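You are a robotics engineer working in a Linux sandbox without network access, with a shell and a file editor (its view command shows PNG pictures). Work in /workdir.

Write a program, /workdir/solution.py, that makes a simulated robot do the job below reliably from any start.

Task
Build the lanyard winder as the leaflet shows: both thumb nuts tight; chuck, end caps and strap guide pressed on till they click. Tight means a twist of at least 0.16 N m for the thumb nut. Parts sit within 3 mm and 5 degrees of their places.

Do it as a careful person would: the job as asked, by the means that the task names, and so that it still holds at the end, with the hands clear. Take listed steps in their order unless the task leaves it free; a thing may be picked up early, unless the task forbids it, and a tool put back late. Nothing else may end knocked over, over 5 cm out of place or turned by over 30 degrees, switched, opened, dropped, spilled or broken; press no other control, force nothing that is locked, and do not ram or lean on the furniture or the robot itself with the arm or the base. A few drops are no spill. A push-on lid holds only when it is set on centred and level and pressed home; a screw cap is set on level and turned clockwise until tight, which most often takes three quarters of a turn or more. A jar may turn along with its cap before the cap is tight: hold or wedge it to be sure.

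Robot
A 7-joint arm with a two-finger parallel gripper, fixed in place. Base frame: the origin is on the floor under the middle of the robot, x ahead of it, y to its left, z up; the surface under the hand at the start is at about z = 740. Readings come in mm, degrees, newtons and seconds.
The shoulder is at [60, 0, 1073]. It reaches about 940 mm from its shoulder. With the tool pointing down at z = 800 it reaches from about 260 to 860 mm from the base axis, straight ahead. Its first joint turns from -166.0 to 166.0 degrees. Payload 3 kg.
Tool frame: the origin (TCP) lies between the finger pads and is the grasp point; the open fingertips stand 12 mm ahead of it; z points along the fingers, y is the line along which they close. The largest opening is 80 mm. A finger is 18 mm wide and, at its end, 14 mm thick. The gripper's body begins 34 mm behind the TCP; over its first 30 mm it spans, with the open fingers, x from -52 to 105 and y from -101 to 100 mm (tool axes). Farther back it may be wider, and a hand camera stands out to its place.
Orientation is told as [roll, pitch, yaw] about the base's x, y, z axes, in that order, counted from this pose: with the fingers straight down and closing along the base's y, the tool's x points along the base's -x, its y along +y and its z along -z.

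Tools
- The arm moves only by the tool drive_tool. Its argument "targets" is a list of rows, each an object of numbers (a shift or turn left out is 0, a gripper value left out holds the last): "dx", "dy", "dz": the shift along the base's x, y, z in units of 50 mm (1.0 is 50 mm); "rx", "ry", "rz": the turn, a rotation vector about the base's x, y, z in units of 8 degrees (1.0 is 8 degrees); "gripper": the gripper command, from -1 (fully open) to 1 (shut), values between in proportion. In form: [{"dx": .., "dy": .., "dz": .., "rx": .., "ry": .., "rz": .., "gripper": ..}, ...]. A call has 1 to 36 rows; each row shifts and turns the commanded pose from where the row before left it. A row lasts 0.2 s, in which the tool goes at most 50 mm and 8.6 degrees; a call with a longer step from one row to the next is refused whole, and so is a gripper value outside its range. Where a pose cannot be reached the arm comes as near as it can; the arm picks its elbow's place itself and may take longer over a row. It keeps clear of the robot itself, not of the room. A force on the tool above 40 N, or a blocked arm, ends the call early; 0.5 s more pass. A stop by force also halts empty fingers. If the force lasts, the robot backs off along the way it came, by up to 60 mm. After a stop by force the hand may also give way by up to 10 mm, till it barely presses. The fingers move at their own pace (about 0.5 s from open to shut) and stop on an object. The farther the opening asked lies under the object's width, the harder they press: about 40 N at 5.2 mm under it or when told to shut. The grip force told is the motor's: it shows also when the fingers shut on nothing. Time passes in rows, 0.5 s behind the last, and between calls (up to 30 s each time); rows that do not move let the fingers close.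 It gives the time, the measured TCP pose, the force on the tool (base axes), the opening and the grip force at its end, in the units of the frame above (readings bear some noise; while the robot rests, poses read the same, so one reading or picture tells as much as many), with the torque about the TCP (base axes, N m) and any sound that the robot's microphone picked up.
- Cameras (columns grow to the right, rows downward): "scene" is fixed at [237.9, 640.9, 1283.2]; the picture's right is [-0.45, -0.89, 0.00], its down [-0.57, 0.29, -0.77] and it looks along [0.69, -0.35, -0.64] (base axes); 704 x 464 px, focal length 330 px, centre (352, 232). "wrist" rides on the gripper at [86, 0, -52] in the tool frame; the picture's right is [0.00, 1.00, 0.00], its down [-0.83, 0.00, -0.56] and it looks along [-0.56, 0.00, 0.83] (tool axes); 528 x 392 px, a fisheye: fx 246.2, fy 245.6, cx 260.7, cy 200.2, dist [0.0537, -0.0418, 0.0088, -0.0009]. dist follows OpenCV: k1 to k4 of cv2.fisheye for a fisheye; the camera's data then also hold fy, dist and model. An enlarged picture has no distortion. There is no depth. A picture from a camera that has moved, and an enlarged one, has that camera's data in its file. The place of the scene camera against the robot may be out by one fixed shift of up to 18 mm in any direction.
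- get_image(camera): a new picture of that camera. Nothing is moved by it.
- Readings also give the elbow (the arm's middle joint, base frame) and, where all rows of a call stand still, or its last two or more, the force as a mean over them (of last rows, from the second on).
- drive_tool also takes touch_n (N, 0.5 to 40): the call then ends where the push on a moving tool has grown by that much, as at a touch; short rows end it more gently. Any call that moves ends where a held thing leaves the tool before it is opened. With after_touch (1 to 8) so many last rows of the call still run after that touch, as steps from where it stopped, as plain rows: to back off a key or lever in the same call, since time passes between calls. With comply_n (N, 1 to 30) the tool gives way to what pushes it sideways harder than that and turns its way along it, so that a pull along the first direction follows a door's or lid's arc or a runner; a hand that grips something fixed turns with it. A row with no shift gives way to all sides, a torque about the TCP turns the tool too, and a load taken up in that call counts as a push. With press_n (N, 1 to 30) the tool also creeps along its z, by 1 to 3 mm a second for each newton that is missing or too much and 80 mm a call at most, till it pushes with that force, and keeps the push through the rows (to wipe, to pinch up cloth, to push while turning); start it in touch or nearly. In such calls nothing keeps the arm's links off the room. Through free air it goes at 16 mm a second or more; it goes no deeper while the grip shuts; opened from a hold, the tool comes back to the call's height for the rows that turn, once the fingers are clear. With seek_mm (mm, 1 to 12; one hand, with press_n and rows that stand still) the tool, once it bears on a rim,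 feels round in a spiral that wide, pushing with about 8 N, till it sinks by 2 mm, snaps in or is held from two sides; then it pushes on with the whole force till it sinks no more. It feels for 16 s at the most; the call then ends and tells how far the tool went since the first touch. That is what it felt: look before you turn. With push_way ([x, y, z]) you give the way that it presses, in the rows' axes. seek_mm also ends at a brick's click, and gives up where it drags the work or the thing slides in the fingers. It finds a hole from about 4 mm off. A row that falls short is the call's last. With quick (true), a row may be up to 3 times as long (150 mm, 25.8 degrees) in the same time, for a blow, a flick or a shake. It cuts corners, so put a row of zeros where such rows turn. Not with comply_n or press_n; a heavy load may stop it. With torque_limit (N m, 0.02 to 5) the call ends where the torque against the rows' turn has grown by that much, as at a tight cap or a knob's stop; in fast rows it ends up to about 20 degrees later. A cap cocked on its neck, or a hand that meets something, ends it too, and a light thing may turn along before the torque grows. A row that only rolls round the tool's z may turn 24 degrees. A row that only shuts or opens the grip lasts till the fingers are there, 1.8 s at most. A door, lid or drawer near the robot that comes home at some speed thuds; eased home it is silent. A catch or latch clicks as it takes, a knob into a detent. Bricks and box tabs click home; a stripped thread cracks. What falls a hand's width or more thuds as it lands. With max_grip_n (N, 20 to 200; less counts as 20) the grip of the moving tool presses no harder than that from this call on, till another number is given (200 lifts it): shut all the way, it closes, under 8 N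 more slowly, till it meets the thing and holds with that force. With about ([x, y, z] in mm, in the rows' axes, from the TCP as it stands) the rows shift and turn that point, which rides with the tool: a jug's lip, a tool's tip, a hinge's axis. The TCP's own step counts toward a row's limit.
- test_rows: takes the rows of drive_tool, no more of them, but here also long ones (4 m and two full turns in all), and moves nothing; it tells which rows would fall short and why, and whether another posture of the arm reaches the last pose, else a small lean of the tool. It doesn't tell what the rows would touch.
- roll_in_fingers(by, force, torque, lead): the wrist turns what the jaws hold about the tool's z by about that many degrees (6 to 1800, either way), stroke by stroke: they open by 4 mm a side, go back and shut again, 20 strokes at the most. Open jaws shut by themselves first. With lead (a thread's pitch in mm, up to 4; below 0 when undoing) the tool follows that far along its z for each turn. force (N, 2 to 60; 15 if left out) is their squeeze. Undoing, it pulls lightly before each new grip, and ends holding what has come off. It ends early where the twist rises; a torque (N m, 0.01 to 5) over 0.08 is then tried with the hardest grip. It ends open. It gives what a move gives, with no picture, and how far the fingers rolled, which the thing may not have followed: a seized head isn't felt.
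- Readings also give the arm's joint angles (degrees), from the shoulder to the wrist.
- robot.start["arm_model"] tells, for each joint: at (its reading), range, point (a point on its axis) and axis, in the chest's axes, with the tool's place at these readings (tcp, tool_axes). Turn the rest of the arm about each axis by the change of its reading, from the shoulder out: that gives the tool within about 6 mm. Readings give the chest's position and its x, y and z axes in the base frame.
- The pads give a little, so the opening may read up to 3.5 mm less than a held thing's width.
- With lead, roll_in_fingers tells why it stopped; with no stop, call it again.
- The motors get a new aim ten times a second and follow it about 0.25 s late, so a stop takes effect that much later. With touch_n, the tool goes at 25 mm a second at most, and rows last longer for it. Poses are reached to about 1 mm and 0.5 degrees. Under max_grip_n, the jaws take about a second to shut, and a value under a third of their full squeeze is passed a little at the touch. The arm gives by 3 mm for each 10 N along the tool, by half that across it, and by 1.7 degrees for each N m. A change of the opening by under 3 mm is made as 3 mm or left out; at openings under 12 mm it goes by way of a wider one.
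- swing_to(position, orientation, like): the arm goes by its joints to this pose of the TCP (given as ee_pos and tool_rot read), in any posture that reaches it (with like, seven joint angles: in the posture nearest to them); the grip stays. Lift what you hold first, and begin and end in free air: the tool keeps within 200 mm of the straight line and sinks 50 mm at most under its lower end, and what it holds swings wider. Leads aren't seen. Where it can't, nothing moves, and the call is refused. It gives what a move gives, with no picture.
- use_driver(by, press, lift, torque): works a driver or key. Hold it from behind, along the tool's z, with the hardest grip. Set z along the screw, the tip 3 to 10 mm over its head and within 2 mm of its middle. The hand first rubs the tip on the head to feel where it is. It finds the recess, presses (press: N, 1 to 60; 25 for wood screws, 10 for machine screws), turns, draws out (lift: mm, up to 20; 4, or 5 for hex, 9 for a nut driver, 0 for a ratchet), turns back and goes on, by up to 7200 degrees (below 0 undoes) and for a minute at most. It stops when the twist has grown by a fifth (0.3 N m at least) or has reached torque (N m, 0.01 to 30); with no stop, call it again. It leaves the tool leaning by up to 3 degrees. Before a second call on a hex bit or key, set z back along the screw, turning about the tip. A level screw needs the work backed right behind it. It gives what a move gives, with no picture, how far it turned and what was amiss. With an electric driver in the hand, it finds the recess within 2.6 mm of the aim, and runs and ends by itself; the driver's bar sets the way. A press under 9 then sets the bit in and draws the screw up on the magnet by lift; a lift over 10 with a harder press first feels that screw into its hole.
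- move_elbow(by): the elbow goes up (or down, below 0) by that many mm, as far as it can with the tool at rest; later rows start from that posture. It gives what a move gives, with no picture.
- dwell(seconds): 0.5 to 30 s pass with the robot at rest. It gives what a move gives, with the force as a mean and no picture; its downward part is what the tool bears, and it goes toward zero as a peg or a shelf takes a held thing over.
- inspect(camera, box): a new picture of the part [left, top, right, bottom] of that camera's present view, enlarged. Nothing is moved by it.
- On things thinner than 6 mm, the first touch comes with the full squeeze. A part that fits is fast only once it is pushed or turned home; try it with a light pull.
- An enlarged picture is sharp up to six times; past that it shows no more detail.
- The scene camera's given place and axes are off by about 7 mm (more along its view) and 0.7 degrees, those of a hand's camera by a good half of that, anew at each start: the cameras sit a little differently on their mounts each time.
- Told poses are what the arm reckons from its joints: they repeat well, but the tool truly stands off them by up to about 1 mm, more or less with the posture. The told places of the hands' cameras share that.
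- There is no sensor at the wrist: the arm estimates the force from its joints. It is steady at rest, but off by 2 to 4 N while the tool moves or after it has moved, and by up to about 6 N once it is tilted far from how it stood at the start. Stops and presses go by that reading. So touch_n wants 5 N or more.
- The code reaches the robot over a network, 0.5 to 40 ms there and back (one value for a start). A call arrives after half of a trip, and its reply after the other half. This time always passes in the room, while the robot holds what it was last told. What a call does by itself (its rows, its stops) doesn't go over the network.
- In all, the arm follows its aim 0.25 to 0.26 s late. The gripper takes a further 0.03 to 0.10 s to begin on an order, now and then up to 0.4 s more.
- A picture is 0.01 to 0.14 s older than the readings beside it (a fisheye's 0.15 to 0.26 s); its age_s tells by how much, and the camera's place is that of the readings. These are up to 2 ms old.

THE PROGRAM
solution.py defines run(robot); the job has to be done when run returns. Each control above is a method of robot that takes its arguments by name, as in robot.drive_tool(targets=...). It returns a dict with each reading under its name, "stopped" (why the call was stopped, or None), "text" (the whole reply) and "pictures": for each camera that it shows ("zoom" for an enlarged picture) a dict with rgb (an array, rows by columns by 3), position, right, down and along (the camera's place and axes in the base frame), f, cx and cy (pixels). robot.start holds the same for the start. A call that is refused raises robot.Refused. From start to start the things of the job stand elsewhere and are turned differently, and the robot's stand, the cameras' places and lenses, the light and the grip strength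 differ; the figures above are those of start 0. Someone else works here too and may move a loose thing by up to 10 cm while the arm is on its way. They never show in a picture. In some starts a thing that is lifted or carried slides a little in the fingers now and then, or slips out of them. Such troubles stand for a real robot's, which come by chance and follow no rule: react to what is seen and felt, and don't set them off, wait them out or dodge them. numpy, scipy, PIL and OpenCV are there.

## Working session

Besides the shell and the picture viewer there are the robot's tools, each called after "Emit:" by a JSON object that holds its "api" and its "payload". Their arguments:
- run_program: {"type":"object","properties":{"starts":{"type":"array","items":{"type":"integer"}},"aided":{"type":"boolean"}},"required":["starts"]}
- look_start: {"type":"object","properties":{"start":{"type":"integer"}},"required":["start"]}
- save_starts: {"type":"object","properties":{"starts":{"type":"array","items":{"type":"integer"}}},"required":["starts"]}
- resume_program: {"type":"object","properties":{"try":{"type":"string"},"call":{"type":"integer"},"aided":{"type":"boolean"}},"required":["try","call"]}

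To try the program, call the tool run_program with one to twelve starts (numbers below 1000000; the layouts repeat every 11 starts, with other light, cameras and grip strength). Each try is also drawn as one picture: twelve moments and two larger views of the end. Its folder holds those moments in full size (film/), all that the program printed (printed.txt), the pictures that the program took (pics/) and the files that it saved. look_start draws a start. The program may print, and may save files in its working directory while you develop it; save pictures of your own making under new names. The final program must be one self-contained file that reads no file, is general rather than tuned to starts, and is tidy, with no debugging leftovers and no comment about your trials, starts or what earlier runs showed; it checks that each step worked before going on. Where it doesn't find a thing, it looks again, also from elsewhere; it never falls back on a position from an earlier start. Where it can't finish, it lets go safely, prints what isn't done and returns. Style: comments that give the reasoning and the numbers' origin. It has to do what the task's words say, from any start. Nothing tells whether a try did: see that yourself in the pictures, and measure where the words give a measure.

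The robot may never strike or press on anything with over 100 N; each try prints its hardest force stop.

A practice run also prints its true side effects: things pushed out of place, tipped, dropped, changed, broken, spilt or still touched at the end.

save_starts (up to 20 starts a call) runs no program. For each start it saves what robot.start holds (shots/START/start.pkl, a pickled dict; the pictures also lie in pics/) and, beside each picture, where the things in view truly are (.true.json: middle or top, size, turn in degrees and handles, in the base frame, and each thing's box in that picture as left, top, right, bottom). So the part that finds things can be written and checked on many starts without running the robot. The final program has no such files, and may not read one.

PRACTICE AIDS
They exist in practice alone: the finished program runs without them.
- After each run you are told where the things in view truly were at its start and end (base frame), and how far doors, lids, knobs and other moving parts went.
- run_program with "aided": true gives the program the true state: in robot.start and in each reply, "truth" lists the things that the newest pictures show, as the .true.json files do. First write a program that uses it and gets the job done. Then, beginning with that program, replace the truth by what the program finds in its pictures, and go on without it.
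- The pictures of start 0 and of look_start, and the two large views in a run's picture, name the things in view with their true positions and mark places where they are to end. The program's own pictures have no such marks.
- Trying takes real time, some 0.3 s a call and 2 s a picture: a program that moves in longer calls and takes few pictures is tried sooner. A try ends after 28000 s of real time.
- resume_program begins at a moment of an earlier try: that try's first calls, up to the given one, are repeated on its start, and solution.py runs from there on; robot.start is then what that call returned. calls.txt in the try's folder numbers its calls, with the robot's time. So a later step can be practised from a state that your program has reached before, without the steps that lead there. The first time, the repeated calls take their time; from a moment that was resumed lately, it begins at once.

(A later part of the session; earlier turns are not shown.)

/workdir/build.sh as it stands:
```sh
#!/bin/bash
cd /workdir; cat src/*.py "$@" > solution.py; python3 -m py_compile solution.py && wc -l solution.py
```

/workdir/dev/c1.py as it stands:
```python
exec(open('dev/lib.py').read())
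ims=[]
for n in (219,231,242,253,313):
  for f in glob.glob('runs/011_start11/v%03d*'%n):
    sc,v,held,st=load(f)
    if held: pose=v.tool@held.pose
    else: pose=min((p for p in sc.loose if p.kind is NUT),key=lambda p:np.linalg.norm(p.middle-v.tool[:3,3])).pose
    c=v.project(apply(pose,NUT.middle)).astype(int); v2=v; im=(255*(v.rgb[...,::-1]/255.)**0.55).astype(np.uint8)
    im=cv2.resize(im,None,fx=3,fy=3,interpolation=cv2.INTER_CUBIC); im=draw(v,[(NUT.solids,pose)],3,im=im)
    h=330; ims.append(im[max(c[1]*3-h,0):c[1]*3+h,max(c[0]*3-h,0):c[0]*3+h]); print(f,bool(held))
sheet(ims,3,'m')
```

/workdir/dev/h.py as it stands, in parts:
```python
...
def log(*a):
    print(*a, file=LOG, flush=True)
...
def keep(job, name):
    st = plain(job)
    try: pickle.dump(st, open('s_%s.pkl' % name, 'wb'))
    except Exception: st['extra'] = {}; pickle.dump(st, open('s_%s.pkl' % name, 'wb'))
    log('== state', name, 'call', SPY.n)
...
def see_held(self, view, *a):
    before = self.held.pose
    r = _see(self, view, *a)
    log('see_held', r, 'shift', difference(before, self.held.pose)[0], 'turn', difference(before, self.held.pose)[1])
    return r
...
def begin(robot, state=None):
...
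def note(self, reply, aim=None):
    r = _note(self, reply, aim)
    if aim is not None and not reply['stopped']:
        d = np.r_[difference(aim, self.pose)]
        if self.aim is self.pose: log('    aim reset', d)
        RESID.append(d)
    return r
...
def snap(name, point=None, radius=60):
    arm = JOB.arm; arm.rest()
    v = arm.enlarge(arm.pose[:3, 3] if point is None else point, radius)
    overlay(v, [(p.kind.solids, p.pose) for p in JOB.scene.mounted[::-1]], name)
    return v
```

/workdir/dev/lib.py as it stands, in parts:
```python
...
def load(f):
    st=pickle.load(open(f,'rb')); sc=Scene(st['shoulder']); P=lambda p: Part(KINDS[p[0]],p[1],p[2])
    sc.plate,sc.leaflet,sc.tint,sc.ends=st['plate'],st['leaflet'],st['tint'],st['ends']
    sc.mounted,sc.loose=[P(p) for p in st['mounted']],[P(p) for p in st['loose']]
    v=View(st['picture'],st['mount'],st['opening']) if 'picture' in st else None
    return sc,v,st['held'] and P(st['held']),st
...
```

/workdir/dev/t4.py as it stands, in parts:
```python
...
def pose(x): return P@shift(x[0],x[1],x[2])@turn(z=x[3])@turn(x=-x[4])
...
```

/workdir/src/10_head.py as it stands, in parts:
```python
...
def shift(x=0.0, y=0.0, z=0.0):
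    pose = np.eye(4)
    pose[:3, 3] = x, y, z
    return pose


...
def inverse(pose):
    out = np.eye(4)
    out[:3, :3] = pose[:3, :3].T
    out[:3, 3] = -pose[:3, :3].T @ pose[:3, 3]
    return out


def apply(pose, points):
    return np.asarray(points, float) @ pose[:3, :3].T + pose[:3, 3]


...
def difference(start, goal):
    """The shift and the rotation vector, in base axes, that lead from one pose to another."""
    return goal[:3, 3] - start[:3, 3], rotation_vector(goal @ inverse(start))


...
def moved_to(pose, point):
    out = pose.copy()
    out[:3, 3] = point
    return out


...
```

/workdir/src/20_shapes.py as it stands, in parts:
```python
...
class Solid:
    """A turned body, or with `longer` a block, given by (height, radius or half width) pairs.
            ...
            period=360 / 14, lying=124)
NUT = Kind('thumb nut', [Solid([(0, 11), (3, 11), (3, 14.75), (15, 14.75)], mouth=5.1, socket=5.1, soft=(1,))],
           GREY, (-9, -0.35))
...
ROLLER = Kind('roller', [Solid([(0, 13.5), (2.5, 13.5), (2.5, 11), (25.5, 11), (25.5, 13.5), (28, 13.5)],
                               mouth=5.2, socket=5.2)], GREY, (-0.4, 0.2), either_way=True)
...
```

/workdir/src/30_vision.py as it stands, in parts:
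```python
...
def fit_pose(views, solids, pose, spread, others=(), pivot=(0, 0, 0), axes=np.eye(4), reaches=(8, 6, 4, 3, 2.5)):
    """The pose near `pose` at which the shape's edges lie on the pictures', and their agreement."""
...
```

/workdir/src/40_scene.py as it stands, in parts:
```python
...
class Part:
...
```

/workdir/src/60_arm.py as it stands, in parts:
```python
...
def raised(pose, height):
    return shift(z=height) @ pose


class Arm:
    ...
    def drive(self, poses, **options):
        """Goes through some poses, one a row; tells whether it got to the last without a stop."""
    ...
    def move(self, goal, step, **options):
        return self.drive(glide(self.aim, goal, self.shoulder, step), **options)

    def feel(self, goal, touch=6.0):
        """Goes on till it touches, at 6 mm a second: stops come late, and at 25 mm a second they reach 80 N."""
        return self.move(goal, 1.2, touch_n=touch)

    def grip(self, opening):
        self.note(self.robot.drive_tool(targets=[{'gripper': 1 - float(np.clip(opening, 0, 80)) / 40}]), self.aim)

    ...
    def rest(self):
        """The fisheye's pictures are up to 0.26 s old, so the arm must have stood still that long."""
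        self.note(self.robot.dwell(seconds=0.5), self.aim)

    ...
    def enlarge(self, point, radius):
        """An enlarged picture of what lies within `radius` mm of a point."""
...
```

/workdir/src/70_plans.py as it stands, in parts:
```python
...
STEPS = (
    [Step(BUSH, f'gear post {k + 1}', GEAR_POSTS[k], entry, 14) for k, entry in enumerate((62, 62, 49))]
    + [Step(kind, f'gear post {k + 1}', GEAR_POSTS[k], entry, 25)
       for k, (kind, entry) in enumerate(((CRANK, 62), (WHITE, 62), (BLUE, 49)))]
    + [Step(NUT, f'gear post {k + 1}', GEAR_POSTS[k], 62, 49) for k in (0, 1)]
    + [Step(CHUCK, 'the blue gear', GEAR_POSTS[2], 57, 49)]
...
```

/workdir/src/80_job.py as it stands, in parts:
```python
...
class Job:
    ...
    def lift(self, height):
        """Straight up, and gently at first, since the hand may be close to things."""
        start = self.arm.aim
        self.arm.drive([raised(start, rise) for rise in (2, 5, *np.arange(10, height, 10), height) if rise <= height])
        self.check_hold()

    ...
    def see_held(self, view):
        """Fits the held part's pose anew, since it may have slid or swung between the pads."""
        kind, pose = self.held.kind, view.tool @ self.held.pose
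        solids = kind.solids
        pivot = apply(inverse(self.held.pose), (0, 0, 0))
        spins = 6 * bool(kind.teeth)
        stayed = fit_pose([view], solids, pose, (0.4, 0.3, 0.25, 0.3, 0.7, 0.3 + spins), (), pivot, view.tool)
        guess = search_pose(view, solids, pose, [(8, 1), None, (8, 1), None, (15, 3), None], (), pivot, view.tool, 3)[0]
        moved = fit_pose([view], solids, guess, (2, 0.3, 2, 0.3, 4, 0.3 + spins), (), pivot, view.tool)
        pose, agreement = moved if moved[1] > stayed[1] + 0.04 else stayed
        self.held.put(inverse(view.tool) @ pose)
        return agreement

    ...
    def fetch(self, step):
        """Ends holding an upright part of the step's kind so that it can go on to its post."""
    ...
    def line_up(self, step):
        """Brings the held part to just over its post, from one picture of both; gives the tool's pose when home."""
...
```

```bash
cd /workdir && sed -i 's/for n in (219,231,242,253,313)/for n in (244,231,254,304,290,314)/; s/h=330/h=240/' dev/c1.py && python3 dev/c1.py
```

```text
runs/011_start11/v244_z.pkl False
runs/011_start11/v231_z.pkl True
runs/011_start11/v254_z.pkl True
runs/011_start11/v304_z.pkl False
runs/011_start11/v290_z.pkl True
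runs/011_start11/v314_z.pkl True
```

View /workdir/v/m.png

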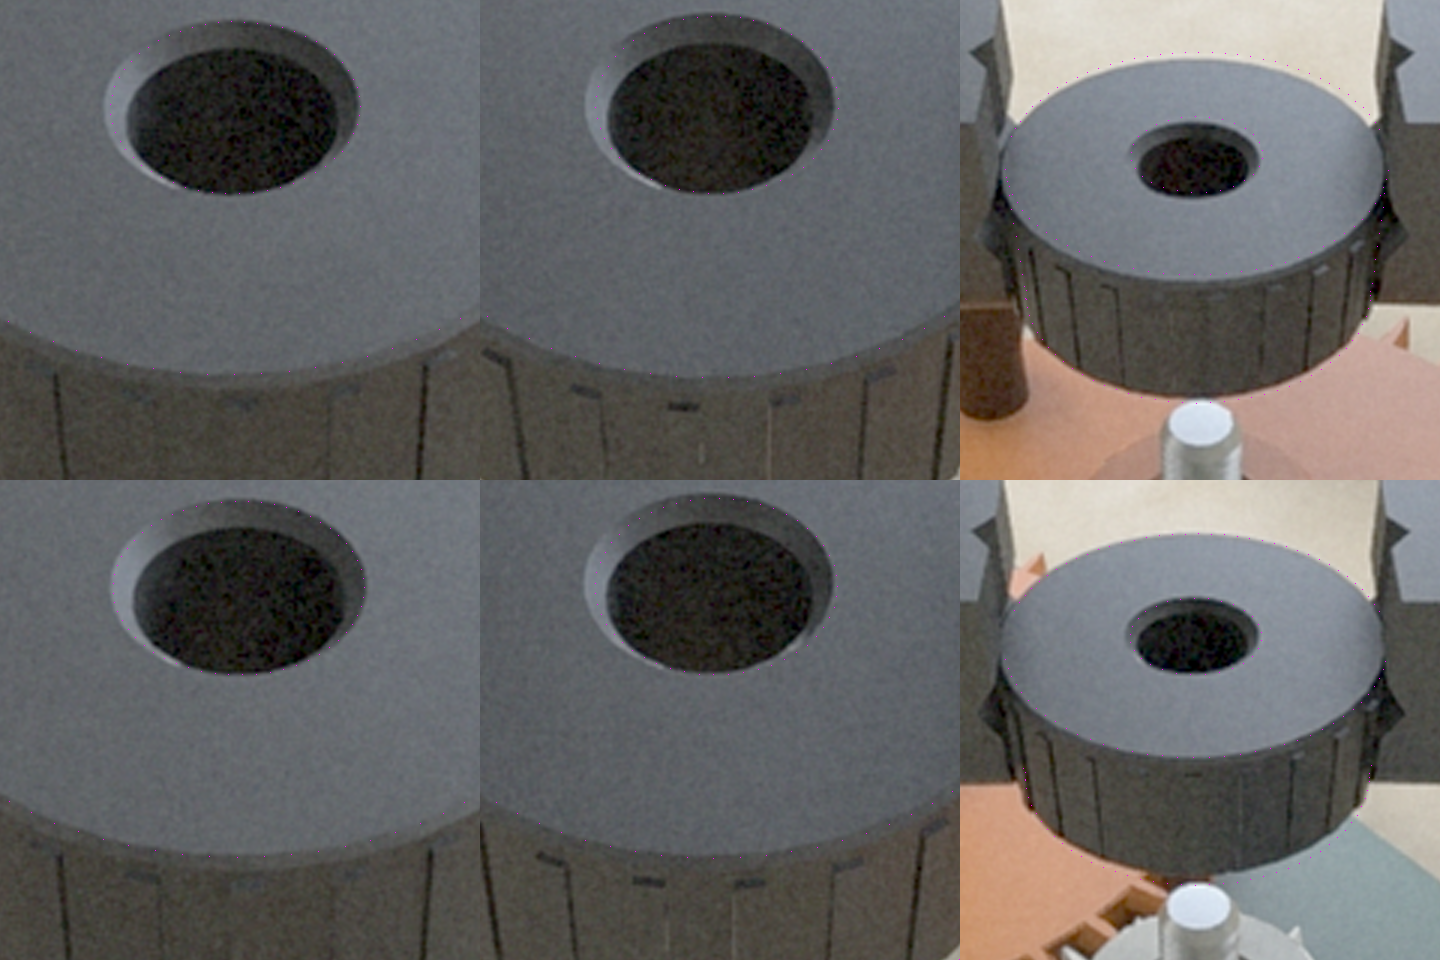

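```bash
cd /workdir && sed -i 's/moved if moved\[1\] > stayed\[1\] + 0.04 else stayed/moved if moved[1] > stayed[1] + 0.15 else stayed/' src/80_job.py && cat > dev/r6.py <<'E'

def run(robot):
    job = begin(robot, '/workdir/runs/009_start11/s_done5.pkl'); arm = job.arm; scene = job.scene
    for k in (8, 9, 12, 15):
        step = STEPS[k]; kind = step.kind
        log('=====', step.name)
        try:
            job.fetch(step); keep(job, 'held%d' % k)
            seat, tool = job.line_up(step)
            arm.feel(raised(tool, -1.5), 7)
            if kind is not ROLLER:
                for n in range(22):
                    arm.drive([raised(arm.aim, -1.0), raised(arm.aim, -1.0)])
                    log('      rel %.1f' % (arm.height - tool[2, 3]), arm.force)
                    if arm.force[2] > 30: break
            snap('pressed')
            job.held = None
            arm.grip(job.width + 8 + 5 * (kind is ROLLER))
            job.lift(max(step.entry, step.foot + kind.height) + 28 + scene.table - arm.height)
            scene.mounted.append(Part(kind, seat)); keep(job, 'done%d' % k)
            snap('after', apply(seat, kind.middle))
        except Setback as e:
            print(step.name, e); snap('fail'); break
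E
./build.sh dev/h.py dev/r6.py
```

```text
1631 solution.py
```

Emit:
{"api": "resume_program", "payload": {"try": "runs/009_start11", "call": 212}}

```text
start 11: the program ran to its end; ended at 566 s after 226 calls; force stops 0; side effects: none; picture: runs/014_start11/film.png
truly, at the start (base frame, mm): brass bush middle [638.0, 246.0, 745.0], turned -23.0 degrees; brass bush middle [513.0, -21.0, 745.0], turned -148.0 degrees; brass bush middle [752.0, 237.0, 745.0], turned 12.0 degrees; crank wheel middle [520.0, 312.0, 765.0], turned -171.0 degrees; white gear middle [660.0, 355.0, 752.0], turned 151.0 degrees; blue gear middle [629.0, 488.0, 756.0], turned 36.0 degrees; guide roller middle [503.0, -458.0, 754.0], turned -123.0 degrees; guide roller middle [624.0, -283.0, 754.0], turned 19.0 degrees; guide roller middle [502.0, -270.0, 754.0], turned 95.0 degrees; thumb nut middle [386.0, -165.0, 747.0], turned -88.0 degrees; thumb nut middle [452.0, -63.0, 747.0], turned 31.0 degrees; card chuck middle [711.0, -530.0, 752.0], turned -66.0 degrees; end cap middle [435.0, 70.0, 747.0], turned 94.0 degrees; end cap middle [513.0, -127.0, 747.0], turned -100.0 degrees; end cap middle [460.0, -393.0, 747.0], turned -166.0 degrees; strap guide middle [720.0, -437.0, 750.0], turned 114.0 degrees
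truly, at the end (base frame, mm): crank wheel middle [620.0, 120.0, 790.0], turned -90.0 degrees; white gear middle [620.0, 41.0, 777.0], turned -167.0 degrees; blue gear middle [620.0, -4.0, 781.0], turned -115.0 degrees; guide roller middle [503.0, -458.0, 754.0], turned -123.0 degrees; guide roller middle [590.0, -67.0, 826.0], turned 72.0 degrees; guide roller middle [502.0, -270.0, 754.0], turned 95.0 degrees; thumb nut middle [386.0, -165.0, 747.0], turned -88.0 degrees; thumb nut middle [452.0, -63.0, 747.0], turned 31.0 degrees; card chuck middle [620.0, -4.0, 810.0], turned -90.0 degrees; end cap middle [435.0, 70.0, 747.0], turned 94.0 degrees; end cap middle [590.0, -67.0, 848.0], turned -96.0 degrees; end cap middle [460.0, -393.0, 747.0], turned -166.0 degrees; strap guide middle [648.0, -143.0, 821.0], turned -180.0 degrees; winder base middle [620.0, 10.0, 795.0], turned -90.0 degrees; winder leaflet middle [882.0, 6.0, 873.0], turned -89.0 degrees
```

```bash
cd /workdir; W=250 ./lg 014 | grep -v '^  #[0-9]* d {[0-9]*} t.*[0-9]  $'
```

```text
===== chuck on the blue gear
take_in [('chuck', [710.0, -529.0, 752.0], 108, (1.19)), ('strap guide', [720.0, -437.0, 749.0], 90, (1.25))]
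pick chuck [ 709.8  -529.2   751.87] lean 25 cost 23 drop
  #219 move_elbow {by: 200} t278 P714.2 -539.9 834.5 R-0.1 -25.0 -65.8 F-1.6 0.2 -0.4 T-0.18 -0.09 0.11 w80.0/0  out of reach, approached as far as the arm can: row 1
  #223 d {2 touch_n: 10} t283 P715.1 -541.6 794.4 R-0.1 -24.9 -66.3 F-0.1 0.0 -0.4 T-0.01 0.11 0.08 w80.0/0  
  #224 d {9 touch_n: 10} t286 P715.7 -541.5 760.1 R-0.1 -24.9 -66.3 F0.4 -0.5 -0.1 T-0.03 0.21 0.16 w80.0/0  
  #225 d {5 touch_n: 6.0} t287 P715.6 -541.5 755.4 R-0.1 -24.9 -66.3 F1.1 -0.4 0.4 T0.03 0.3 0.17 w80.0/0  
picked [ 710.8  -530.94  751.44]
  #230 move_elbow {by: 200} t302 P556.8 373.1 904.2 R0.2 -24.9 173.9 F-0.8 0.8 -0.1 T0.09 0.02 0.01 w69.8/34  out of reach, approached as far as the arm can: row 1
see_held 0.7596968045794529 shift [-0.35 -0.01  0.28] turn [ 0.02 -0.87  0.02]
  #234 d {5 touch_n: 10} t306 P559.3 370.8 761.2 R-0.2 -24.2 174.1 F1.4 0.6 -1.5 T0.05 0.27 0.06 w69.8/34  
  #235 d {7 touch_n: 5} t308 P559.5 370.9 755.4 R-0.2 -24.2 174.1 F0.7 0.0 -1.7 T0.07 0.29 0.01 w69.8/34 STOP stopped in row 7: the force on the tool changed by as much as was asked; the commanded pose now lies on the row's line, as far along as the 
take_in [('chuck', [572.0, 370.0, 752.0], 108, (1.29))]
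pick chuck [571.64 370.06 751.85] lean 27 cost 29 drop
  #244 move_elbow {by: 200} t323 P560.2 370.3 835.3 R-0.1 -26.9 -5.7 F0.0 0.0 0.9 T-0.25 0.13 -0.05 w79.7/0  out of reach, approached as far as the arm can: row 1
  #248 d {2 touch_n: 10} t327 P560.5 371.8 794.8 R-0.1 -26.9 -5.8 F-0.9 0.5 0.5 T-0.06 0.08 -0.03 w79.7/0  
  #249 d {9 touch_n: 10} t329 P560.2 371.6 760.4 R-0.1 -26.9 -5.8 F-1.7 -0.1 0.3 T0.12 -0.14 0.02 w79.7/0  
  #250 d {5 touch_n: 6.0} t331 P560.1 371.5 755.0 R-0.1 -26.9 -5.8 F-2.1 0.9 0.4 T-0.01 -0.16 0.06 w79.7/0  
picked [571.85 370.1  751.08]
see_held 0.6380933457435395 shift [-0.11  0.17  0.08] turn [ 0.06  0.18 -0.  ]
  #258 d {5 touch_n: 10} t343 P485.3 369.5 780.5 R0.1 67.9 -5.4 F1.1 2.0 -0.7 T0.13 0.35 0.18 w69.8/34  
  #259 d {7 touch_n: 5} t345 P485.1 368.8 774.8 R1.2 67.6 -4.4 F0.9 3.3 0.8 T0.16 0.25 0.36 w69.8/34 STOP stopped in row 7: the force on the tool changed by as much as was asked; the commanded pose now lies on the row's line, as far along as the tool
take_in [('chuck', [494.0, 369.0, 760.0], 0, (1.16))]
pick chuck [494.48 369.4  760.25] lean 0 cost 19 
  #268 move_elbow {by: 200} t359 P494.5 369.0 834.8 R0.2 0.0 86.8 F-0.9 0.9 0.1 T-0.13 -0.08 0.14 w27.0/0  out of reach, approached as far as the arm can: row 1
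  #272 d {2 touch_n: 10} t363 P493.9 369.1 803.2 R-0.2 0.3 85.9 F0.4 1.2 0.7 T0.07 -0.01 -0.01 w27.0/0  
  #273 d {7 touch_n: 10} t365 P493.4 369.2 778.1 R0.2 0.0 85.4 F-0.9 0.5 0.5 T0.02 -0.04 0.07 w27.0/0  
  #274 d {5 touch_n: 6.0} t367 P493.6 369.1 773.1 R0.2 0.0 85.4 F-0.4 -0.1 1.3 T0.08 0.02 0.05 w27.0/0  
picked [493.58 368.91 760.27]
see_held 0.6874343775008812 shift [0.16 0.49 0.02] turn [0.17 0.76 0.34]
  #282 d {2 touch_n: 8} t377 P619.8 -4.8 838.4 R-0.1 0.0 -0.2 F-0.1 0.6 -0.3 T-0.03 0.13 0.02 w12.1/34  
  #283 d {3 touch_n: 8} t378 P619.7 -4.6 833.9 R-0.1 0.0 0.3 F-0.7 0.4 0.6 T-0.07 0.04 0.1 w12.1/34  
lined up chuck on the blue gear uvz [13.73 -0.58 49.09] tilt 0.0 yaw 0.1 home z 823.0
  #284 d {11 touch_n: 7} t381 P620.1 -4.7 823.7 R-0.1 -0.1 0.3 F-1.9 0.5 4.3 T-0.07 0.02 0.01 w12.1/34  
      rel 0.6 [-1.3 -0.2  6.2]
    aim reset [ 0.67 -0.08  2.92  0.04 -0.13  0.22]
      rel 0.6 [-2.2  1.7  8.1]
      rel 0.6 [-3.  -0.2 10.5]
      rel 0.5 [-2.7  0.6 12.3]
      rel 0.5 [-3.1  1.  14.4]
      rel 0.3 [-4.2  1.4 16.4]
      rel 0.3 [-3.9  1.1 16. ]
    aim reset [ 0.13 -0.06  3.04 -0.02 -0.03 -0.02]
      rel 0.2 [-4.9  0.8 18.6]
      rel 0.2 [-6.1  0.9 21.1]
  #294 d {2} t390 P620.8 -4.5 822.6 R-0.1 -0.2 0.3 F-6.3 0.7 21.3 T-0.07 0.21 -0.02 w12.1/34  heard: snap
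      rel -0.4 [-6.3  0.7 21.3]
      rel -0.4 [-6.5  1.3 22.8]
      rel -0.4 [-7.8  1.2 25. ]
      rel -0.5 [-8.9  1.2 27.3]
    aim reset [ 0.42  0.03  3.02  0.   -0.1  -0.  ]
      rel -0.5 [-9.8  1.1 29.4]
      rel -0.5 [-10.7   1.2  31.2]
    aim reset [ -1.6    0.16 -15.53  -0.     0.18  -0.  ]
===== roller on roller post 1
take_in [('roller', [624.0, -283.0, 753.0], 0, (1.15))]
pick roller [ 624.16 -283.03  753.22] lean 0 cost 7 
  #314 d {2 touch_n: 10} t413 P624.9 -283.2 788.2 R0.0 0.0 -10.1 F-0.2 -1.0 -0.5 T0.06 0.05 0.04 w40.9/0  
  #315 d {7 touch_n: 10} t415 P625.1 -283.4 760.9 R0.0 0.0 -10.1 F0.6 0.2 -0.4 T-0.01 0.23 0.05 w40.9/0  
  #316 d {5 touch_n: 6.0} t417 P624.7 -283.1 756.1 R0.0 0.0 -10.1 F0.4 0.2 0.9 T0.01 0.23 0.03 w40.9/0  
picked [ 624.99 -283.42  752.78]
see_held 0.7628119609597266 shift [ 0.02  0.24 -0.05] turn [ 0.05  0.3  -0.  ]
  #324 d {2 touch_n: 8} t426 P589.9 -67.8 875.2 R0.1 0.1 40.0 F0.2 -0.6 -0.2 T-0.02 0.12 0.12 w22.0/34  
  #325 d {3 touch_n: 8} t427 P589.8 -67.7 870.4 R0.1 0.1 40.0 F0.2 -0.5 0.2 T-0.03 0.14 0.15 w22.0/34  
lined up roller on roller post 1 uvz [ 77.24 -30.31  72.61] tilt 0.0 yaw 140.1 home z 829.3
  #326 d {36 touch_n: 7} t430 P590.3 -67.0 864.1 R0.1 0.1 40.0 F-0.5 0.7 -0.8 T-0.1 0.0 0.07 w22.0/34 STOP stopped in row 9: the force on the tool changed by as much as was asked; the commanded pose now lies on the row's line, as far along as the too
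===== end cap on roller post 1
take_in [('thumb nut', [452.0, -62.0, 747.0], 0, (1.12)), ('end cap', [513.0, -127.0, 746.0], 0, (1.33))]
pick end cap [ 513.5  -126.91  746.23] lean 5 cost 10 
  #341 d {1 touch_n: 10} t444 P513.4 -127.3 776.2 R-0.2 5.0 10.0 F0.2 -0.7 0.2 T0.14 0.06 0.05 w30.1/0  
  #342 d {5 touch_n: 10} t446 P513.5 -127.3 760.1 R-0.2 5.0 10.0 F0.3 -0.8 -0.3 T0.1 0.21 0.07 w30.1/0  
  #343 d {5 touch_n: 6.0} t447 P513.6 -127.3 754.9 R-0.2 5.0 10.0 F0.2 -1.0 -1.1 T0.16 0.14 0.03 w30.1/0  
picked [ 513.46 -127.01  746.51]
see_held 0.6971915088291786 shift [0.03 0.27 0.15] turn [-0.01 -0.36 -0.  ]
  #350 d {3 touch_n: 8} t455 P590.7 -66.5 872.8 R0.2 5.3 10.1 F-0.2 -0.8 0.3 T0.0 0.14 0.07 w14.9/34  
  #351 d {3 touch_n: 8} t456 P589.4 -66.7 867.9 R-0.2 5.7 10.0 F-0.7 0.3 0.3 T-0.12 0.01 0.19 w14.9/34  
lined up end cap on roller post 1 uvz [ 76.91 -30.4  100.01] tilt 0.0 yaw 90.0 home z 854.9
  #352 d {13 touch_n: 7} t459 P590.1 -66.9 857.1 R-0.2 5.5 10.0 F-0.7 -0.1 6.2 T-0.11 0.12 0.17 w14.9/34  
    aim reset [ 0.23  0.16  3.67 -0.15 -0.15 -0.05]
      rel 2.2 [-2.9  0.4  8.9]
      rel 2.1 [-2.9 -0.4 11. ]
      rel 2.1 [-3.7 -0.3 13.2]
      rel 2.0 [-4.5 -0.3 15.5]
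      rel 2.0 [-5.3 -0.2 17.7]
    aim reset [ 0.13 -0.07  3.1  -0.05 -0.12  0.01]
      rel 1.9 [-6.3 -0.1 19.9]
  #359 d {2} t466 P590.1 -66.9 855.8 R-0.2 5.5 9.9 F-7.4 0.1 20.7 T-0.1 0.14 0.1 w14.9/34  heard: snap
      rel 0.9 [-7.4  0.1 20.7]
      rel 0.9 [-7.1  0.3 22.3]
      rel 0.6 [-7.6  0.4 24.1]
      rel -0.8 [-7.   0.4 23.5]
      rel -1.5 [-6.3  1.9 24.7]
      rel -1.6 [-7.4  1.9 26.3]
      rel -1.8 [-8.1  1.8 28.1]
      rel -2.0 [-8.8  2.2 28.9]
      rel -2.1 [-9.6  2.2 30.8]
    aim reset [ -1.79   0.28 -13.63   0.33   0.25   0.07]
===== strap guide on the square post
take_in [('strap guide', [719.0, -437.0, 749.0], 90, (1.16))]
pick strap guide [ 719.49 -437.44  749.22] lean 21 cost 12 drop
  #379 move_elbow {by: 200} t492 P718.3 -433.6 834.8 R0.1 -20.8 -65.9 F0.1 0.5 -0.7 T-0.16 0.02 0.05 w33.2/0  out of reach, approached as far as the arm can: row 1
  #383 d {2 touch_n: 10} t496 P719.0 -435.8 783.1 R-0.1 -21.5 -66.3 F0.4 -0.2 -1.2 T-0.05 0.01 0.15 w33.2/0  
  #384 d {6 touch_n: 10} t498 P718.8 -435.5 760.2 R0.4 -21.2 -66.5 F0.6 1.6 -0.3 T-0.18 0.15 0.03 w33.2/0  
  #385 d {5 touch_n: 6.0} t500 P718.7 -435.6 755.1 R0.4 -21.1 -66.5 F0.3 0.7 -0.6 T-0.1 0.07 0.12 w33.2/0  
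picked [ 719.66 -438.11  748.98]
  #390 move_elbow {by: 200} t508 P626.8 -355.4 834.2 R-0.4 58.6 -126.3 F-0.3 -0.4 -0.8 T0.13 -0.07 -0.12 w20.1/34  out of reach, approached as far as the arm can: row 1
see_held 0.6872411144954933 shift [-0.75  0.25 -0.48] turn [ 0.08 -0.09  0.31]
  #394 d {5 touch_n: 10} t512 P626.1 -353.2 772.0 R0.6 59.0 -125.4 F-1.3 -0.3 0.2 T0.17 0.06 -0.14 w20.1/34  
  #395 d {7 touch_n: 5} t514 P626.3 -353.5 766.4 R0.7 59.0 -125.4 F-1.2 -0.3 1.1 T0.19 0.07 -0.06 w20.1/34 STOP stopped in row 7: the force on the tool changed by as much as was asked; the commanded pose now lies on the row's line, as far along as th
take_in [('strap guide', [627.0, -353.0, 760.0], 0, (1.18))]
pick strap guide [ 626.91 -352.53  760.26] lean 5 cost 6 
  #407 d {2 touch_n: 10} t530 P626.7 -352.6 803.8 R0.3 5.1 -36.1 F-0.1 1.1 -0.3 T-0.02 0.11 0.05 w32.9/0  
  #408 d {8 touch_n: 10} t532 P626.3 -352.5 773.5 R0.2 5.1 -36.1 F0.2 0.6 -0.6 T0.04 0.15 0.13 w32.9/0  
  #409 d {5 touch_n: 6.0} t534 P626.2 -352.7 769.1 R0.3 5.1 -36.1 F0.3 0.5 -1.4 T0.06 0.12 0.03 w32.9/0  
picked [ 626.69 -352.39  760.18]
see_held 0.7973179800534672 shift [-0.52  0.28 -0.16] turn [0.32 0.05 0.08]
  #416 d {2 touch_n: 8} t542 P647.9 -142.5 847.1 R0.4 4.8 -89.8 F-0.3 0.8 -2.6 T0.03 0.02 0.07 w20.1/34  
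  #417 d {3 touch_n: 8} t543 P648.5 -142.2 842.8 R0.4 4.8 -89.8 F0.1 1.3 -2.4 T-0.04 0.09 0.12 w20.1/34  
lined up strap guide on the square post uvz [152.64  28.22  60.27] tilt 0.0 yaw 89.9 home z 829.5
  #418 d {13 touch_n: 7} t547 P648.1 -142.2 830.3 R0.4 4.8 -89.8 F-1.7 0.1 3.0 T0.1 0.23 0.1 w20.1/35  
      rel 0.8 [-2.8  0.5  5.3]
      rel 0.7 [-3.7  0.8  7.4]
    aim reset [ 0.31 -0.19  3.22 -0.03 -0.04 -0.04]
      rel 0.7 [-4.5  1.2  9.5]
      rel 0.7 [-5.4  1.4 11.6]
  #423 d {2} t551 P647.8 -142.4 829.3 R0.3 4.9 -89.9 F-7.0 -0.8 12.3 T0.26 0.38 0.08 w20.1/34  heard: snap
      rel -0.2 [-7.  -0.8 12.3]
      rel -0.2 [-7.9 -0.4 14.2]
      rel -0.2 [-8.6 -0.1 16.4]
      rel -0.3 [-9.7  0.3 18.5]
      rel -0.3 [-11.    0.5  20.4]
    aim reset [-0.06 -0.02  3.2  -0.08 -0.09 -0.01]
      rel -0.3 [-11.8   0.9  22.6]
      rel -0.3 [-13.6   1.3  24.9]
      rel -0.4 [-13.3   1.5  26.4]
      rel -0.4 [-14.3   1.6  28.7]
      rel -0.4 [-15.7   2.   30.8]
    aim reset [  0.14   0.48 -13.99  -0.1    0.57   0.05]
```

```bash
cd /workdir
cat > dev/r7.py <<'E'

def run(robot):
    job = begin(robot, '/workdir/runs/009_start11/s_done5.pkl'); arm = job.arm; scene = job.scene
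    step = STEPS[9]; kind = step.kind
    job.fetch(step)
    seat, tool = job.line_up(step)
    rise = step.entry - step.foot
    for dx, dy, seek in ((0, 0, 0), (1.5, 0, 0), (0, -2, 0), (0, -2, 1), (-2.5, 2.5, 1), (4, 0, 1)):
        log('===== offset', dx, dy, seek)
        t = shift(dx, dy) @ tool
        arm.move(raised(t, rise + 8), 3); arm.move(raised(t, rise + 3), 2)
        for n in range(4):
            arm.feel(moved_to(t, (*(t if n == 0 else arm.pose)[:2, 3], tool[2, 3] + rise - 14)), 7 + 2 * n)
            log('     rel', arm.pose[:3, 3] - tool[:3, 3] - [0, 0, rise])
            if not arm.reply['stopped']: break
            if seek:
                arm.note(SPY.drive_tool(targets=[{}] * 3, press_n=9, seek_mm=5, push_way=[0, 0, -1]))
                log('     rel', arm.pose[:3, 3] - tool[:3, 3] - [0, 0, rise])
                arm.rest(); log('   after rest', arm.force)
                break
        arm.move(moved_to(tool, (*arm.pose[:2, 3], tool[2, 3] + rise + 8)), 3)
        arm.rest(); job.see_held(arm.enlarge(apply(arm.pose, job.held.middle), 40))
        tool = seat @ inverse(job.held.pose)
E
./build.sh dev/h.py dev/r7.py
```

```text
1631 solution.py
```

Emit:
{"api": "resume_program", "payload": {"try": "runs/009_start11", "call": 212}}

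```text
start 11: the program ran to its end; ended at 376 s after 71 calls; force stops 0; side effects: wnd roller is still touched; picture: runs/015_start11/film.png
truly, at the start (base frame, mm): brass bush middle [638.0, 246.0, 745.0], turned -23.0 degrees; brass bush middle [513.0, -21.0, 745.0], turned -148.0 degrees; brass bush middle [752.0, 237.0, 745.0], turned 12.0 degrees; crank wheel middle [520.0, 312.0, 765.0], turned -171.0 degrees; white gear middle [660.0, 355.0, 752.0], turned 151.0 degrees; blue gear middle [629.0, 488.0, 756.0], turned 36.0 degrees; guide roller middle [503.0, -458.0, 754.0], turned -123.0 degrees; guide roller middle [624.0, -283.0, 754.0], turned 19.0 degrees; guide roller middle [502.0, -270.0, 754.0], turned 95.0 degrees; thumb nut middle [386.0, -165.0, 747.0], turned -88.0 degrees; thumb nut middle [452.0, -63.0, 747.0], turned 31.0 degrees; card chuck middle [711.0, -530.0, 752.0], turned -66.0 degrees; end cap middle [435.0, 70.0, 747.0], turned 94.0 degrees; end cap middle [513.0, -127.0, 747.0], turned -100.0 degrees; end cap middle [460.0, -393.0, 747.0], turned -166.0 degrees; strap guide middle [720.0, -437.0, 750.0], turned 114.0 degrees
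truly, at the end (base frame, mm): brass bush middle [620.0, 41.0, 759.0], turned -119.0 degrees; brass bush middle [620.0, -4.0, 759.0], turned -69.0 degrees; crank wheel middle [620.0, 120.0, 790.0], turned -90.0 degrees; white gear middle [620.0, 41.0, 777.0], turned -167.0 degrees; blue gear middle [620.0, -4.0, 781.0], turned -115.0 degrees; guide roller middle [503.0, -458.0, 754.0], turned -123.0 degrees; guide roller middle [590.0, -67.0, 872.0], turned 69.0 degrees; guide roller middle [502.0, -270.0, 754.0], turned 95.0 degrees; thumb nut middle [386.0, -165.0, 747.0], turned -88.0 degrees; thumb nut middle [452.0, -63.0, 747.0], turned 31.0 degrees; card chuck middle [711.0, -530.0, 752.0], turned -66.0 degrees; end cap middle [435.0, 70.0, 747.0], turned 94.0 degrees; end cap middle [513.0, -127.0, 747.0], turned -100.0 degrees; strap guide middle [720.0, -437.0, 750.0], turned 114.0 degrees; winder base middle [620.0, 10.0, 795.0], turned -90.0 degrees; winder leaflet middle [882.0, 6.0, 873.0], turned -89.0 degrees
```

```bash
cd /workdir; W=420 ./lg 015 'lined up' | sed 's/stopped in row \([0-9]*\): the force on the tool changed.*/row \1/'
```

```text
lined up roller on roller post 1 uvz [ 77.21 -30.33  72.44] tilt 0.0 yaw 140.0 home z 828.6
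===== offset 0 0 0
  #234 d {2} t293 P590.6 -67.4 875.0 R-0.2 0.0 39.9 F0.1 -0.4 -0.8 T0.16 0.06 -0.1 w22.0/34  
  #235 d {3} t294 P590.4 -67.3 869.6 R-0.2 0.0 39.9 F0.2 0.4 -0.1 T0.1 0.06 0.0 w22.0/34  
  #236 d {15 touch_n: 7} t296 P591.0 -66.8 864.1 R0.1 0.0 39.5 F0.2 2.2 0.0 T0.08 -0.08 0.03 w22.0/34 STOP row 10
     rel [ 0.75  0.2  -2.46]
  #237 d {10 touch_n: 9} t298 P591.0 -66.7 863.9 R0.2 -0.1 39.5 F-0.1 0.4 -0.5 T-0.01 0.09 -0.07 w22.0/34 STOP row 5
     rel [ 0.75  0.3  -2.66]
  #238 d {10 touch_n: 11} t301 P591.2 -66.2 853.3 R0.1 -0.2 39.6 F2.6 2.8 1.5 T-0.1 0.17 0.02 w22.0/34  
     rel [  0.95   0.8  -13.26]
  #239 d {8} t303 P590.2 -67.0 873.6 R-0.3 -0.2 39.5 F-1.3 0.2 0.6 T-0.08 -0.1 -0.11 w22.0/34  
see_held 0.7063104044335174 shift [-0.08  0.02 -0.03] turn [-0.05 -0.21  0.  ]
===== offset 1.5 0 0
  #242 d {1} t305 P591.1 -67.5 874.5 R-0.3 -0.2 39.5 F-1.1 0.4 0.6 T-0.11 -0.04 -0.15 w22.0/34  
  #243 d {3} t306 P591.9 -67.6 869.2 R-0.1 0.2 39.5 F-0.1 -0.2 -0.2 T0.01 0.01 -0.04 w22.0/34  
  #244 d {15 touch_n: 7} t308 P591.8 -66.7 864.3 R-0.1 0.2 39.5 F-0.9 -0.2 0.2 T0.0 -0.02 0.02 w22.0/34 STOP row 9
     rel [ 1.56  0.31 -2.23]
  #245 d {10 touch_n: 9} t310 P591.5 -66.2 863.8 R0.0 0.2 39.5 F-1.1 0.0 0.2 T-0.05 -0.03 0.01 w22.0/34 STOP row 5
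     rel [ 1.26  0.81 -2.73]
  #246 d {10 touch_n: 11} t311 P591.5 -66.3 863.8 R-0.1 0.2 39.5 F-0.4 -0.2 0.0 T-0.03 0.01 -0.01 w22.0/34 STOP row 5
     rel [ 1.26  0.71 -2.73]
  #247 d {10 touch_n: 13} t313 P591.5 -66.3 863.8 R-0.1 0.2 39.5 F-0.4 0.1 0.4 T-0.04 0.03 -0.01 w22.0/34 STOP row 6
     rel [ 1.26  0.71 -2.73]
  #248 d {4} t314 P591.6 -68.1 874.3 R0.0 -0.3 40.0 F0.7 0.4 0.0 T-0.1 0.16 -0.06 w22.0/34  
see_held 0.7221303705764509 shift [ 0.01 -0.02 -0.03] turn [ 0.   -0.04 -0.  ]
===== offset 0 -2 0
  #251 d {1} t316 P590.2 -69.7 874.2 R0.1 -0.3 39.5 F0.7 0.1 0.5 T-0.04 0.18 0.02 w22.0/34  
  #252 d {3} t317 P590.2 -69.4 869.8 R0.1 -0.3 39.5 F0.7 0.1 0.3 T0.01 0.08 0.12 w22.0/34  
  #253 d {15 touch_n: 7} t320 P590.4 -69.7 865.7 R0.1 -0.3 39.5 F0.3 -0.5 0.5 T-0.01 0.06 0.18 w22.0/34 STOP row 8
     rel [ 0.16 -2.72 -0.8 ]
  #254 d {12 touch_n: 9} t321 P590.2 -69.4 865.6 R0.1 -0.3 39.5 F0.4 -0.7 1.0 T0.02 0.0 0.19 w22.0/34 STOP row 5
     rel [-0.04 -2.42 -0.9 ]
  #255 d {11 touch_n: 11} t323 P590.8 -69.2 865.6 R0.0 0.2 40.0 F0.9 -0.5 1.0 T0.02 0.08 0.13 w22.0/34 STOP row 6
     rel [ 0.56 -2.22 -0.9 ]
  #256 d {11 touch_n: 13} t324 P590.9 -69.1 865.6 R-0.1 0.1 39.5 F-0.3 -0.4 1.6 T0.09 0.09 0.14 w22.0/34 STOP row 6
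     rel [ 0.66 -2.12 -0.9 ]
  #257 d {3} t326 P590.8 -68.8 874.3 R-0.1 0.1 39.5 F-0.1 -0.6 -0.3 T0.12 0.06 -0.01 w22.0/34  
see_held 0.7048429285340493 shift [-0.02  0.01 -0.04] turn [-0.02  0.02  0.  ]
===== offset 0 -2 1
  #260 d {1} t328 P589.7 -69.1 874.2 R-0.1 0.1 39.5 F-0.2 0.1 -0.7 T-0.01 -0.03 0.01 w22.0/34  
  #261 d {3} t329 P589.7 -69.0 869.4 R-0.1 0.1 39.5 F-1.1 0.4 0.3 T0.02 -0.11 0.1 w22.0/34  
  #262 d {15 touch_n: 7} t331 P589.8 -69.1 865.7 R-0.1 0.1 39.5 F-1.1 0.6 0.5 T-0.05 -0.12 0.1 w22.0/34 STOP row 8
     rel [-0.43 -2.1  -0.76]
  #263 d {3 press_n: 9 seek_mm: 5 push_way: 0 0 -1} t337 P591.3 -66.2 827.5 R0.1 -0.1 39.5 F0.0 0.3 -0.1 T0.05 0.09 -0.01 w22.0/34 STOP the tool went since the first touch: [1.2, 2.8, -38.0] | stopped in row 3: it sank and bears again, or is held from two sides; the commanded pose is now the measured one
     rel [  1.07   0.8  -38.96]
   after rest [ 0.   0.2 -0.1]
  #265 d {16} t341 P590.8 -66.3 873.4 R0.1 -0.1 39.6 F-0.5 0.9 -0.3 T-0.12 0.0 -0.15 w22.0/34  
see_held 0.67664894427081 shift [-0.05 -0.03 -0.1 ] turn [0.15 0.05 0.  ]
===== offset -2.5 2.5 1
  #268 d {2} t344 P588.0 -64.3 874.3 R0.1 -0.1 39.6 F-0.9 0.8 -0.2 T-0.05 -0.09 -0.07 w22.0/34  
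  #269 d {3} t345 P588.1 -64.2 868.6 R0.1 -0.1 39.6 F-1.0 1.8 0.4 T-0.19 -0.16 0.05 w22.0/34  
  #270 d {15 touch_n: 7} t347 P588.4 -64.3 865.4 R0.1 -0.1 39.6 F-0.5 1.2 0.0 T-0.13 -0.03 0.05 w22.0/34 STOP row 8
     rel [-1.79  2.74 -0.97]
  #271 d {3 press_n: 9 seek_mm: 5 push_way: 0 0 -1} t353 P591.5 -65.4 827.5 R-0.3 0.1 39.5 F-0.1 0.6 -0.5 T-0.08 0.17 0.01 w22.0/34 STOP the tool went since the first touch: [2.9, -1.1, -37.9] | stopped in row 3: it sank and bears again, or is held from two sides; the commanded pose is now the measured one
     rel [  1.31   1.64 -38.87]
   after rest [-0.3  0.6 -0.6]
  #273 d {16} t358 P591.5 -66.0 874.0 R0.1 0.2 39.5 F-0.4 0.4 -1.1 T-0.06 -0.02 0.02 w22.0/34  
see_held 0.7013332266675176 shift [-0.01 -0.02 -0.11] turn [-0.01  0.01 -0.  ]
===== offset 4 0 1
  #276 d {2} t360 P593.9 -67.2 873.9 R0.1 0.2 39.5 F-0.9 0.0 -1.1 T0.03 -0.02 0.03 w22.0/34  
  #277 d {3} t361 P594.2 -67.3 868.9 R0.1 0.2 39.5 F-0.8 0.1 -0.2 T0.03 -0.03 0.11 w22.0/34  
  #278 d {15 touch_n: 7} t363 P594.6 -67.2 865.3 R0.1 0.2 39.5 F-0.8 0.3 0.9 T0.08 0.05 0.05 w22.0/34 STOP row 7
     rel [ 4.43 -0.17 -0.96]
  #279 d {3 press_n: 9 seek_mm: 5 push_way: 0 0 -1} t370 P591.4 -65.8 827.4 R-0.1 0.0 39.5 F0.6 0.5 -0.3 T-0.03 0.05 0.05 w22.0/34 STOP the tool went since the first touch: [-3.2, 1.4, -37.9] | stopped in row 3: it sank and bears again, or is held from two sides; the commanded pose is now the measured one
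     rel [  1.23   1.23 -38.86]
   after rest [ 0.7  0.6 -0.3]
  #281 d {16} t375 P590.9 -65.8 873.6 R-0.1 -0.1 39.5 F0.1 0.3 -0.5 T0.01 0.26 -0.08 w22.0/34  
see_held 0.6836900633682108 shift [ 0.03 -0.04 -0.05] turn [ 0.04  0.11 -0.  ]
```

```bash
cd /workdir
python3 - <<'E'
p='src/20_shapes.py'; s=open(p).read()
s=s.replace("Solid([(0, 11), (3, 11), (3, 14.75), (15, 14.75)], mouth=5.1, socket=5.1, soft=(1,))","Solid([(0, 11), (3, 11), (3, 14.5), (14.6, 14.75), (15, 14.25)], mouth=5.0, socket=5.0, soft=(1, 3))")
open(p,'w').write(s)
E
cat > dev/c2.py <<'E'
exec(open('dev/lib.py').read())
import re
runs=sys.argv[1:]
for R in runs:
  d=glob.glob('runs/%s*'%R)[0]; L=open(d+'/log.txt').read().split('\n')
  for i,l in enumerate(L):
    if l.startswith('see_held'):
        n=int(re.search(r'#(\d+)',L[i-1]).group(1)); sc,v,held,st=load(d+'/v%03d_z.pkl'%n); k=held.kind
        pose=v.tool@held.pose; pivot=apply(inverse(held.pose),(0,0,0)); S=k.solids+[k.teeth]*bool(k.teeth)
        a=fit_pose([v],S,pose,(0.4,0.3,0.25,0.3,0.7,0.3+6*bool(k.teeth)),(),pivot,v.tool)
        b=fit_pose([v],S,a[0],(5,1,5,0.3,5,0.3+6*bool(k.teeth)),(),pivot,v.tool,reaches=(5,4,3,3,2.5,2.5))
        f=lambda p:np.r_[apply(inverse(v.tool)@p,pivot),difference(held.pose,inverse(v.tool)@p)[1]]
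        print(R,n,k.name.ljust(12),'%.2f'%a[1],f(a[0]),'%.2f'%b[1],f(b[0]))
E
python3 dev/c2.py 009 011 014 015; python3 -c "
import json
for t in json.load(open('shots/0/pics/000_scene.true.json'))['things']: print(t['name'],t['size'])" | sort -u
```

```text
009 56 brass bush   0.86 [-0.25  0.28  0.04 -0.05  0.46 -0.01] 0.88 [-1.03  0.35  0.59 -0.07  0.74 -0.01]
009 87 brass bush   0.87 [-0.1   0.31  0.12 -0.06  0.44 -0.  ] 0.88 [-0.88  0.37  0.68 -0.08  0.68 -0.01]
009 115 brass bush   0.73 [-0.16  0.18 -0.01 -0.05  0.37  0.  ] 0.72 [-0.73  0.27  0.38 -0.04  1.05  0.  ]
009 145 crank wheel  0.57 [ 0.5   0.43 -0.16  0.11 -0.03  0.39] 0.57 [ 0.57  0.51 -0.26  0.2  -0.04  0.42]
009 176 white gear   0.53 [ 0.1   0.24  0.03 -0.03 -0.19 -0.16] 0.53 [ 0.13  0.32  0.   -0.01 -0.31 -0.35]
009 207 blue gear    0.62 [-0.39  0.24 -0.02 -0.07  0.55 -2.55] 0.66 [-0.89  0.26  0.33 -0.1   1.07 -2.59]
011 231 thumb nut    0.65 [ 0.15  0.08 -0.12 -0.09 -1.26 -0.02] 0.74 [ 2.82  0.27 -1.83  0.07  0.07  0.01]
011 254 thumb nut    0.84 [ 0.39  0.23  0.14 -0.06 -0.38 -0.  ] 0.72 [ 2.72  0.29 -1.17 -0.06 -0.06 -0.  ]
011 290 thumb nut    0.63 [ 0.06  0.02 -0.12 -0.04 -1.44 -0.01] 0.68 [ 0.38  0.07 -0.29 -0.07 -1.88 -0.01]
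011 314 thumb nut    0.81 [ 0.06  0.14 -0.09 -0.04 -0.8  -0.  ] 0.79 [ 2.22  0.26 -1.39 -0.   -0.41 -0.  ]
014 233 chuck        0.76 [-0.59 -0.03 -0.14  0.02 -0.87  0.02] 0.75 [-0.82 -0.09 -0.04  0.1  -0.95  0.08]
014 257 chuck        0.64 [-0.15  0.18 -0.02  0.06  0.18 -0.  ] 0.63 [-0.24  0.21  0.05  0.14  0.25  0.03]
014 281 chuck        0.69 [-0.3   0.59  0.02  0.17  0.76  0.34] 0.80 [-2.62  0.4   2.5   0.16  1.55  0.32]
014 323 roller       0.76 [-0.07  0.26 -0.05  0.05  0.3  -0.  ] 0.76 [-0.14  0.3  -0.01  0.09  0.34 -0.  ]
014 349 end cap      0.70 [ 0.13  0.27  0.15 -0.01 -0.36 -0.  ] 0.69 [-0.6   0.34  0.67  0.01 -1.29  0.  ]
014 393 strap guide  0.69 [-0.72  0.38 -0.45  0.08 -0.09  0.31] 0.69 [-1.14  0.4  -0.24  0.18 -0.17  0.54]
014 415 strap guide  0.80 [-0.54  0.46 -0.17  0.32  0.05  0.08] 0.80 [-1.53  0.53  0.49  0.49  0.69  0.28]
015 231 roller       0.75 [-0.24  0.31 -0.37  0.03  0.25  0.  ] 0.76 [-0.1   0.33 -0.45  0.01  0.28  0.  ]
015 241 roller       0.71 [-0.02  0.01 -0.04 -0.05 -0.21  0.  ] 0.70 [-0.03  0.02 -0.04 -0.07 -0.23  0.  ]
015 250 roller       0.72 [ 0.02 -0.02 -0.04  0.   -0.04 -0.  ] 0.73 [ 0.04 -0.03 -0.05  0.01 -0.04 -0.  ]
015 259 roller       0.70 [-0.02  0.   -0.05 -0.02  0.02  0.  ] 0.70 [-0.02  0.01 -0.06 -0.04  0.02  0.  ]
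015 267 roller       0.68 [-0.06  0.01 -0.11  0.15  0.05  0.  ] 0.68 [-0.06  0.   -0.12  0.23  0.05  0.  ]
015 275 roller       0.70 [-0.01 -0.02 -0.12 -0.01  0.01 -0.  ] 0.69 [ 0.02 -0.02 -0.14 -0.    0.02 -0.  ]
015 283 roller       0.68 [ 0.   -0.02 -0.07  0.04  0.11 -0.  ] 0.69 [ 0.04 -0.04 -0.09  0.07  0.12 -0.  ]
blue gear [47.0, 46.0, 32.0]
brass bush [22.0, 22.0, 11.0]
card chuck [26.0, 70.0, 42.0]
crank wheel [113.0, 113.0, 50.0]
end cap [16.0, 16.0, 14.0]
guide roller [27.0, 27.0, 28.0]
strap guide [20.0, 20.0, 42.0]
thumb nut [30.0, 30.0, 15.0]
white gear [53.0, 53.0, 24.0]
```

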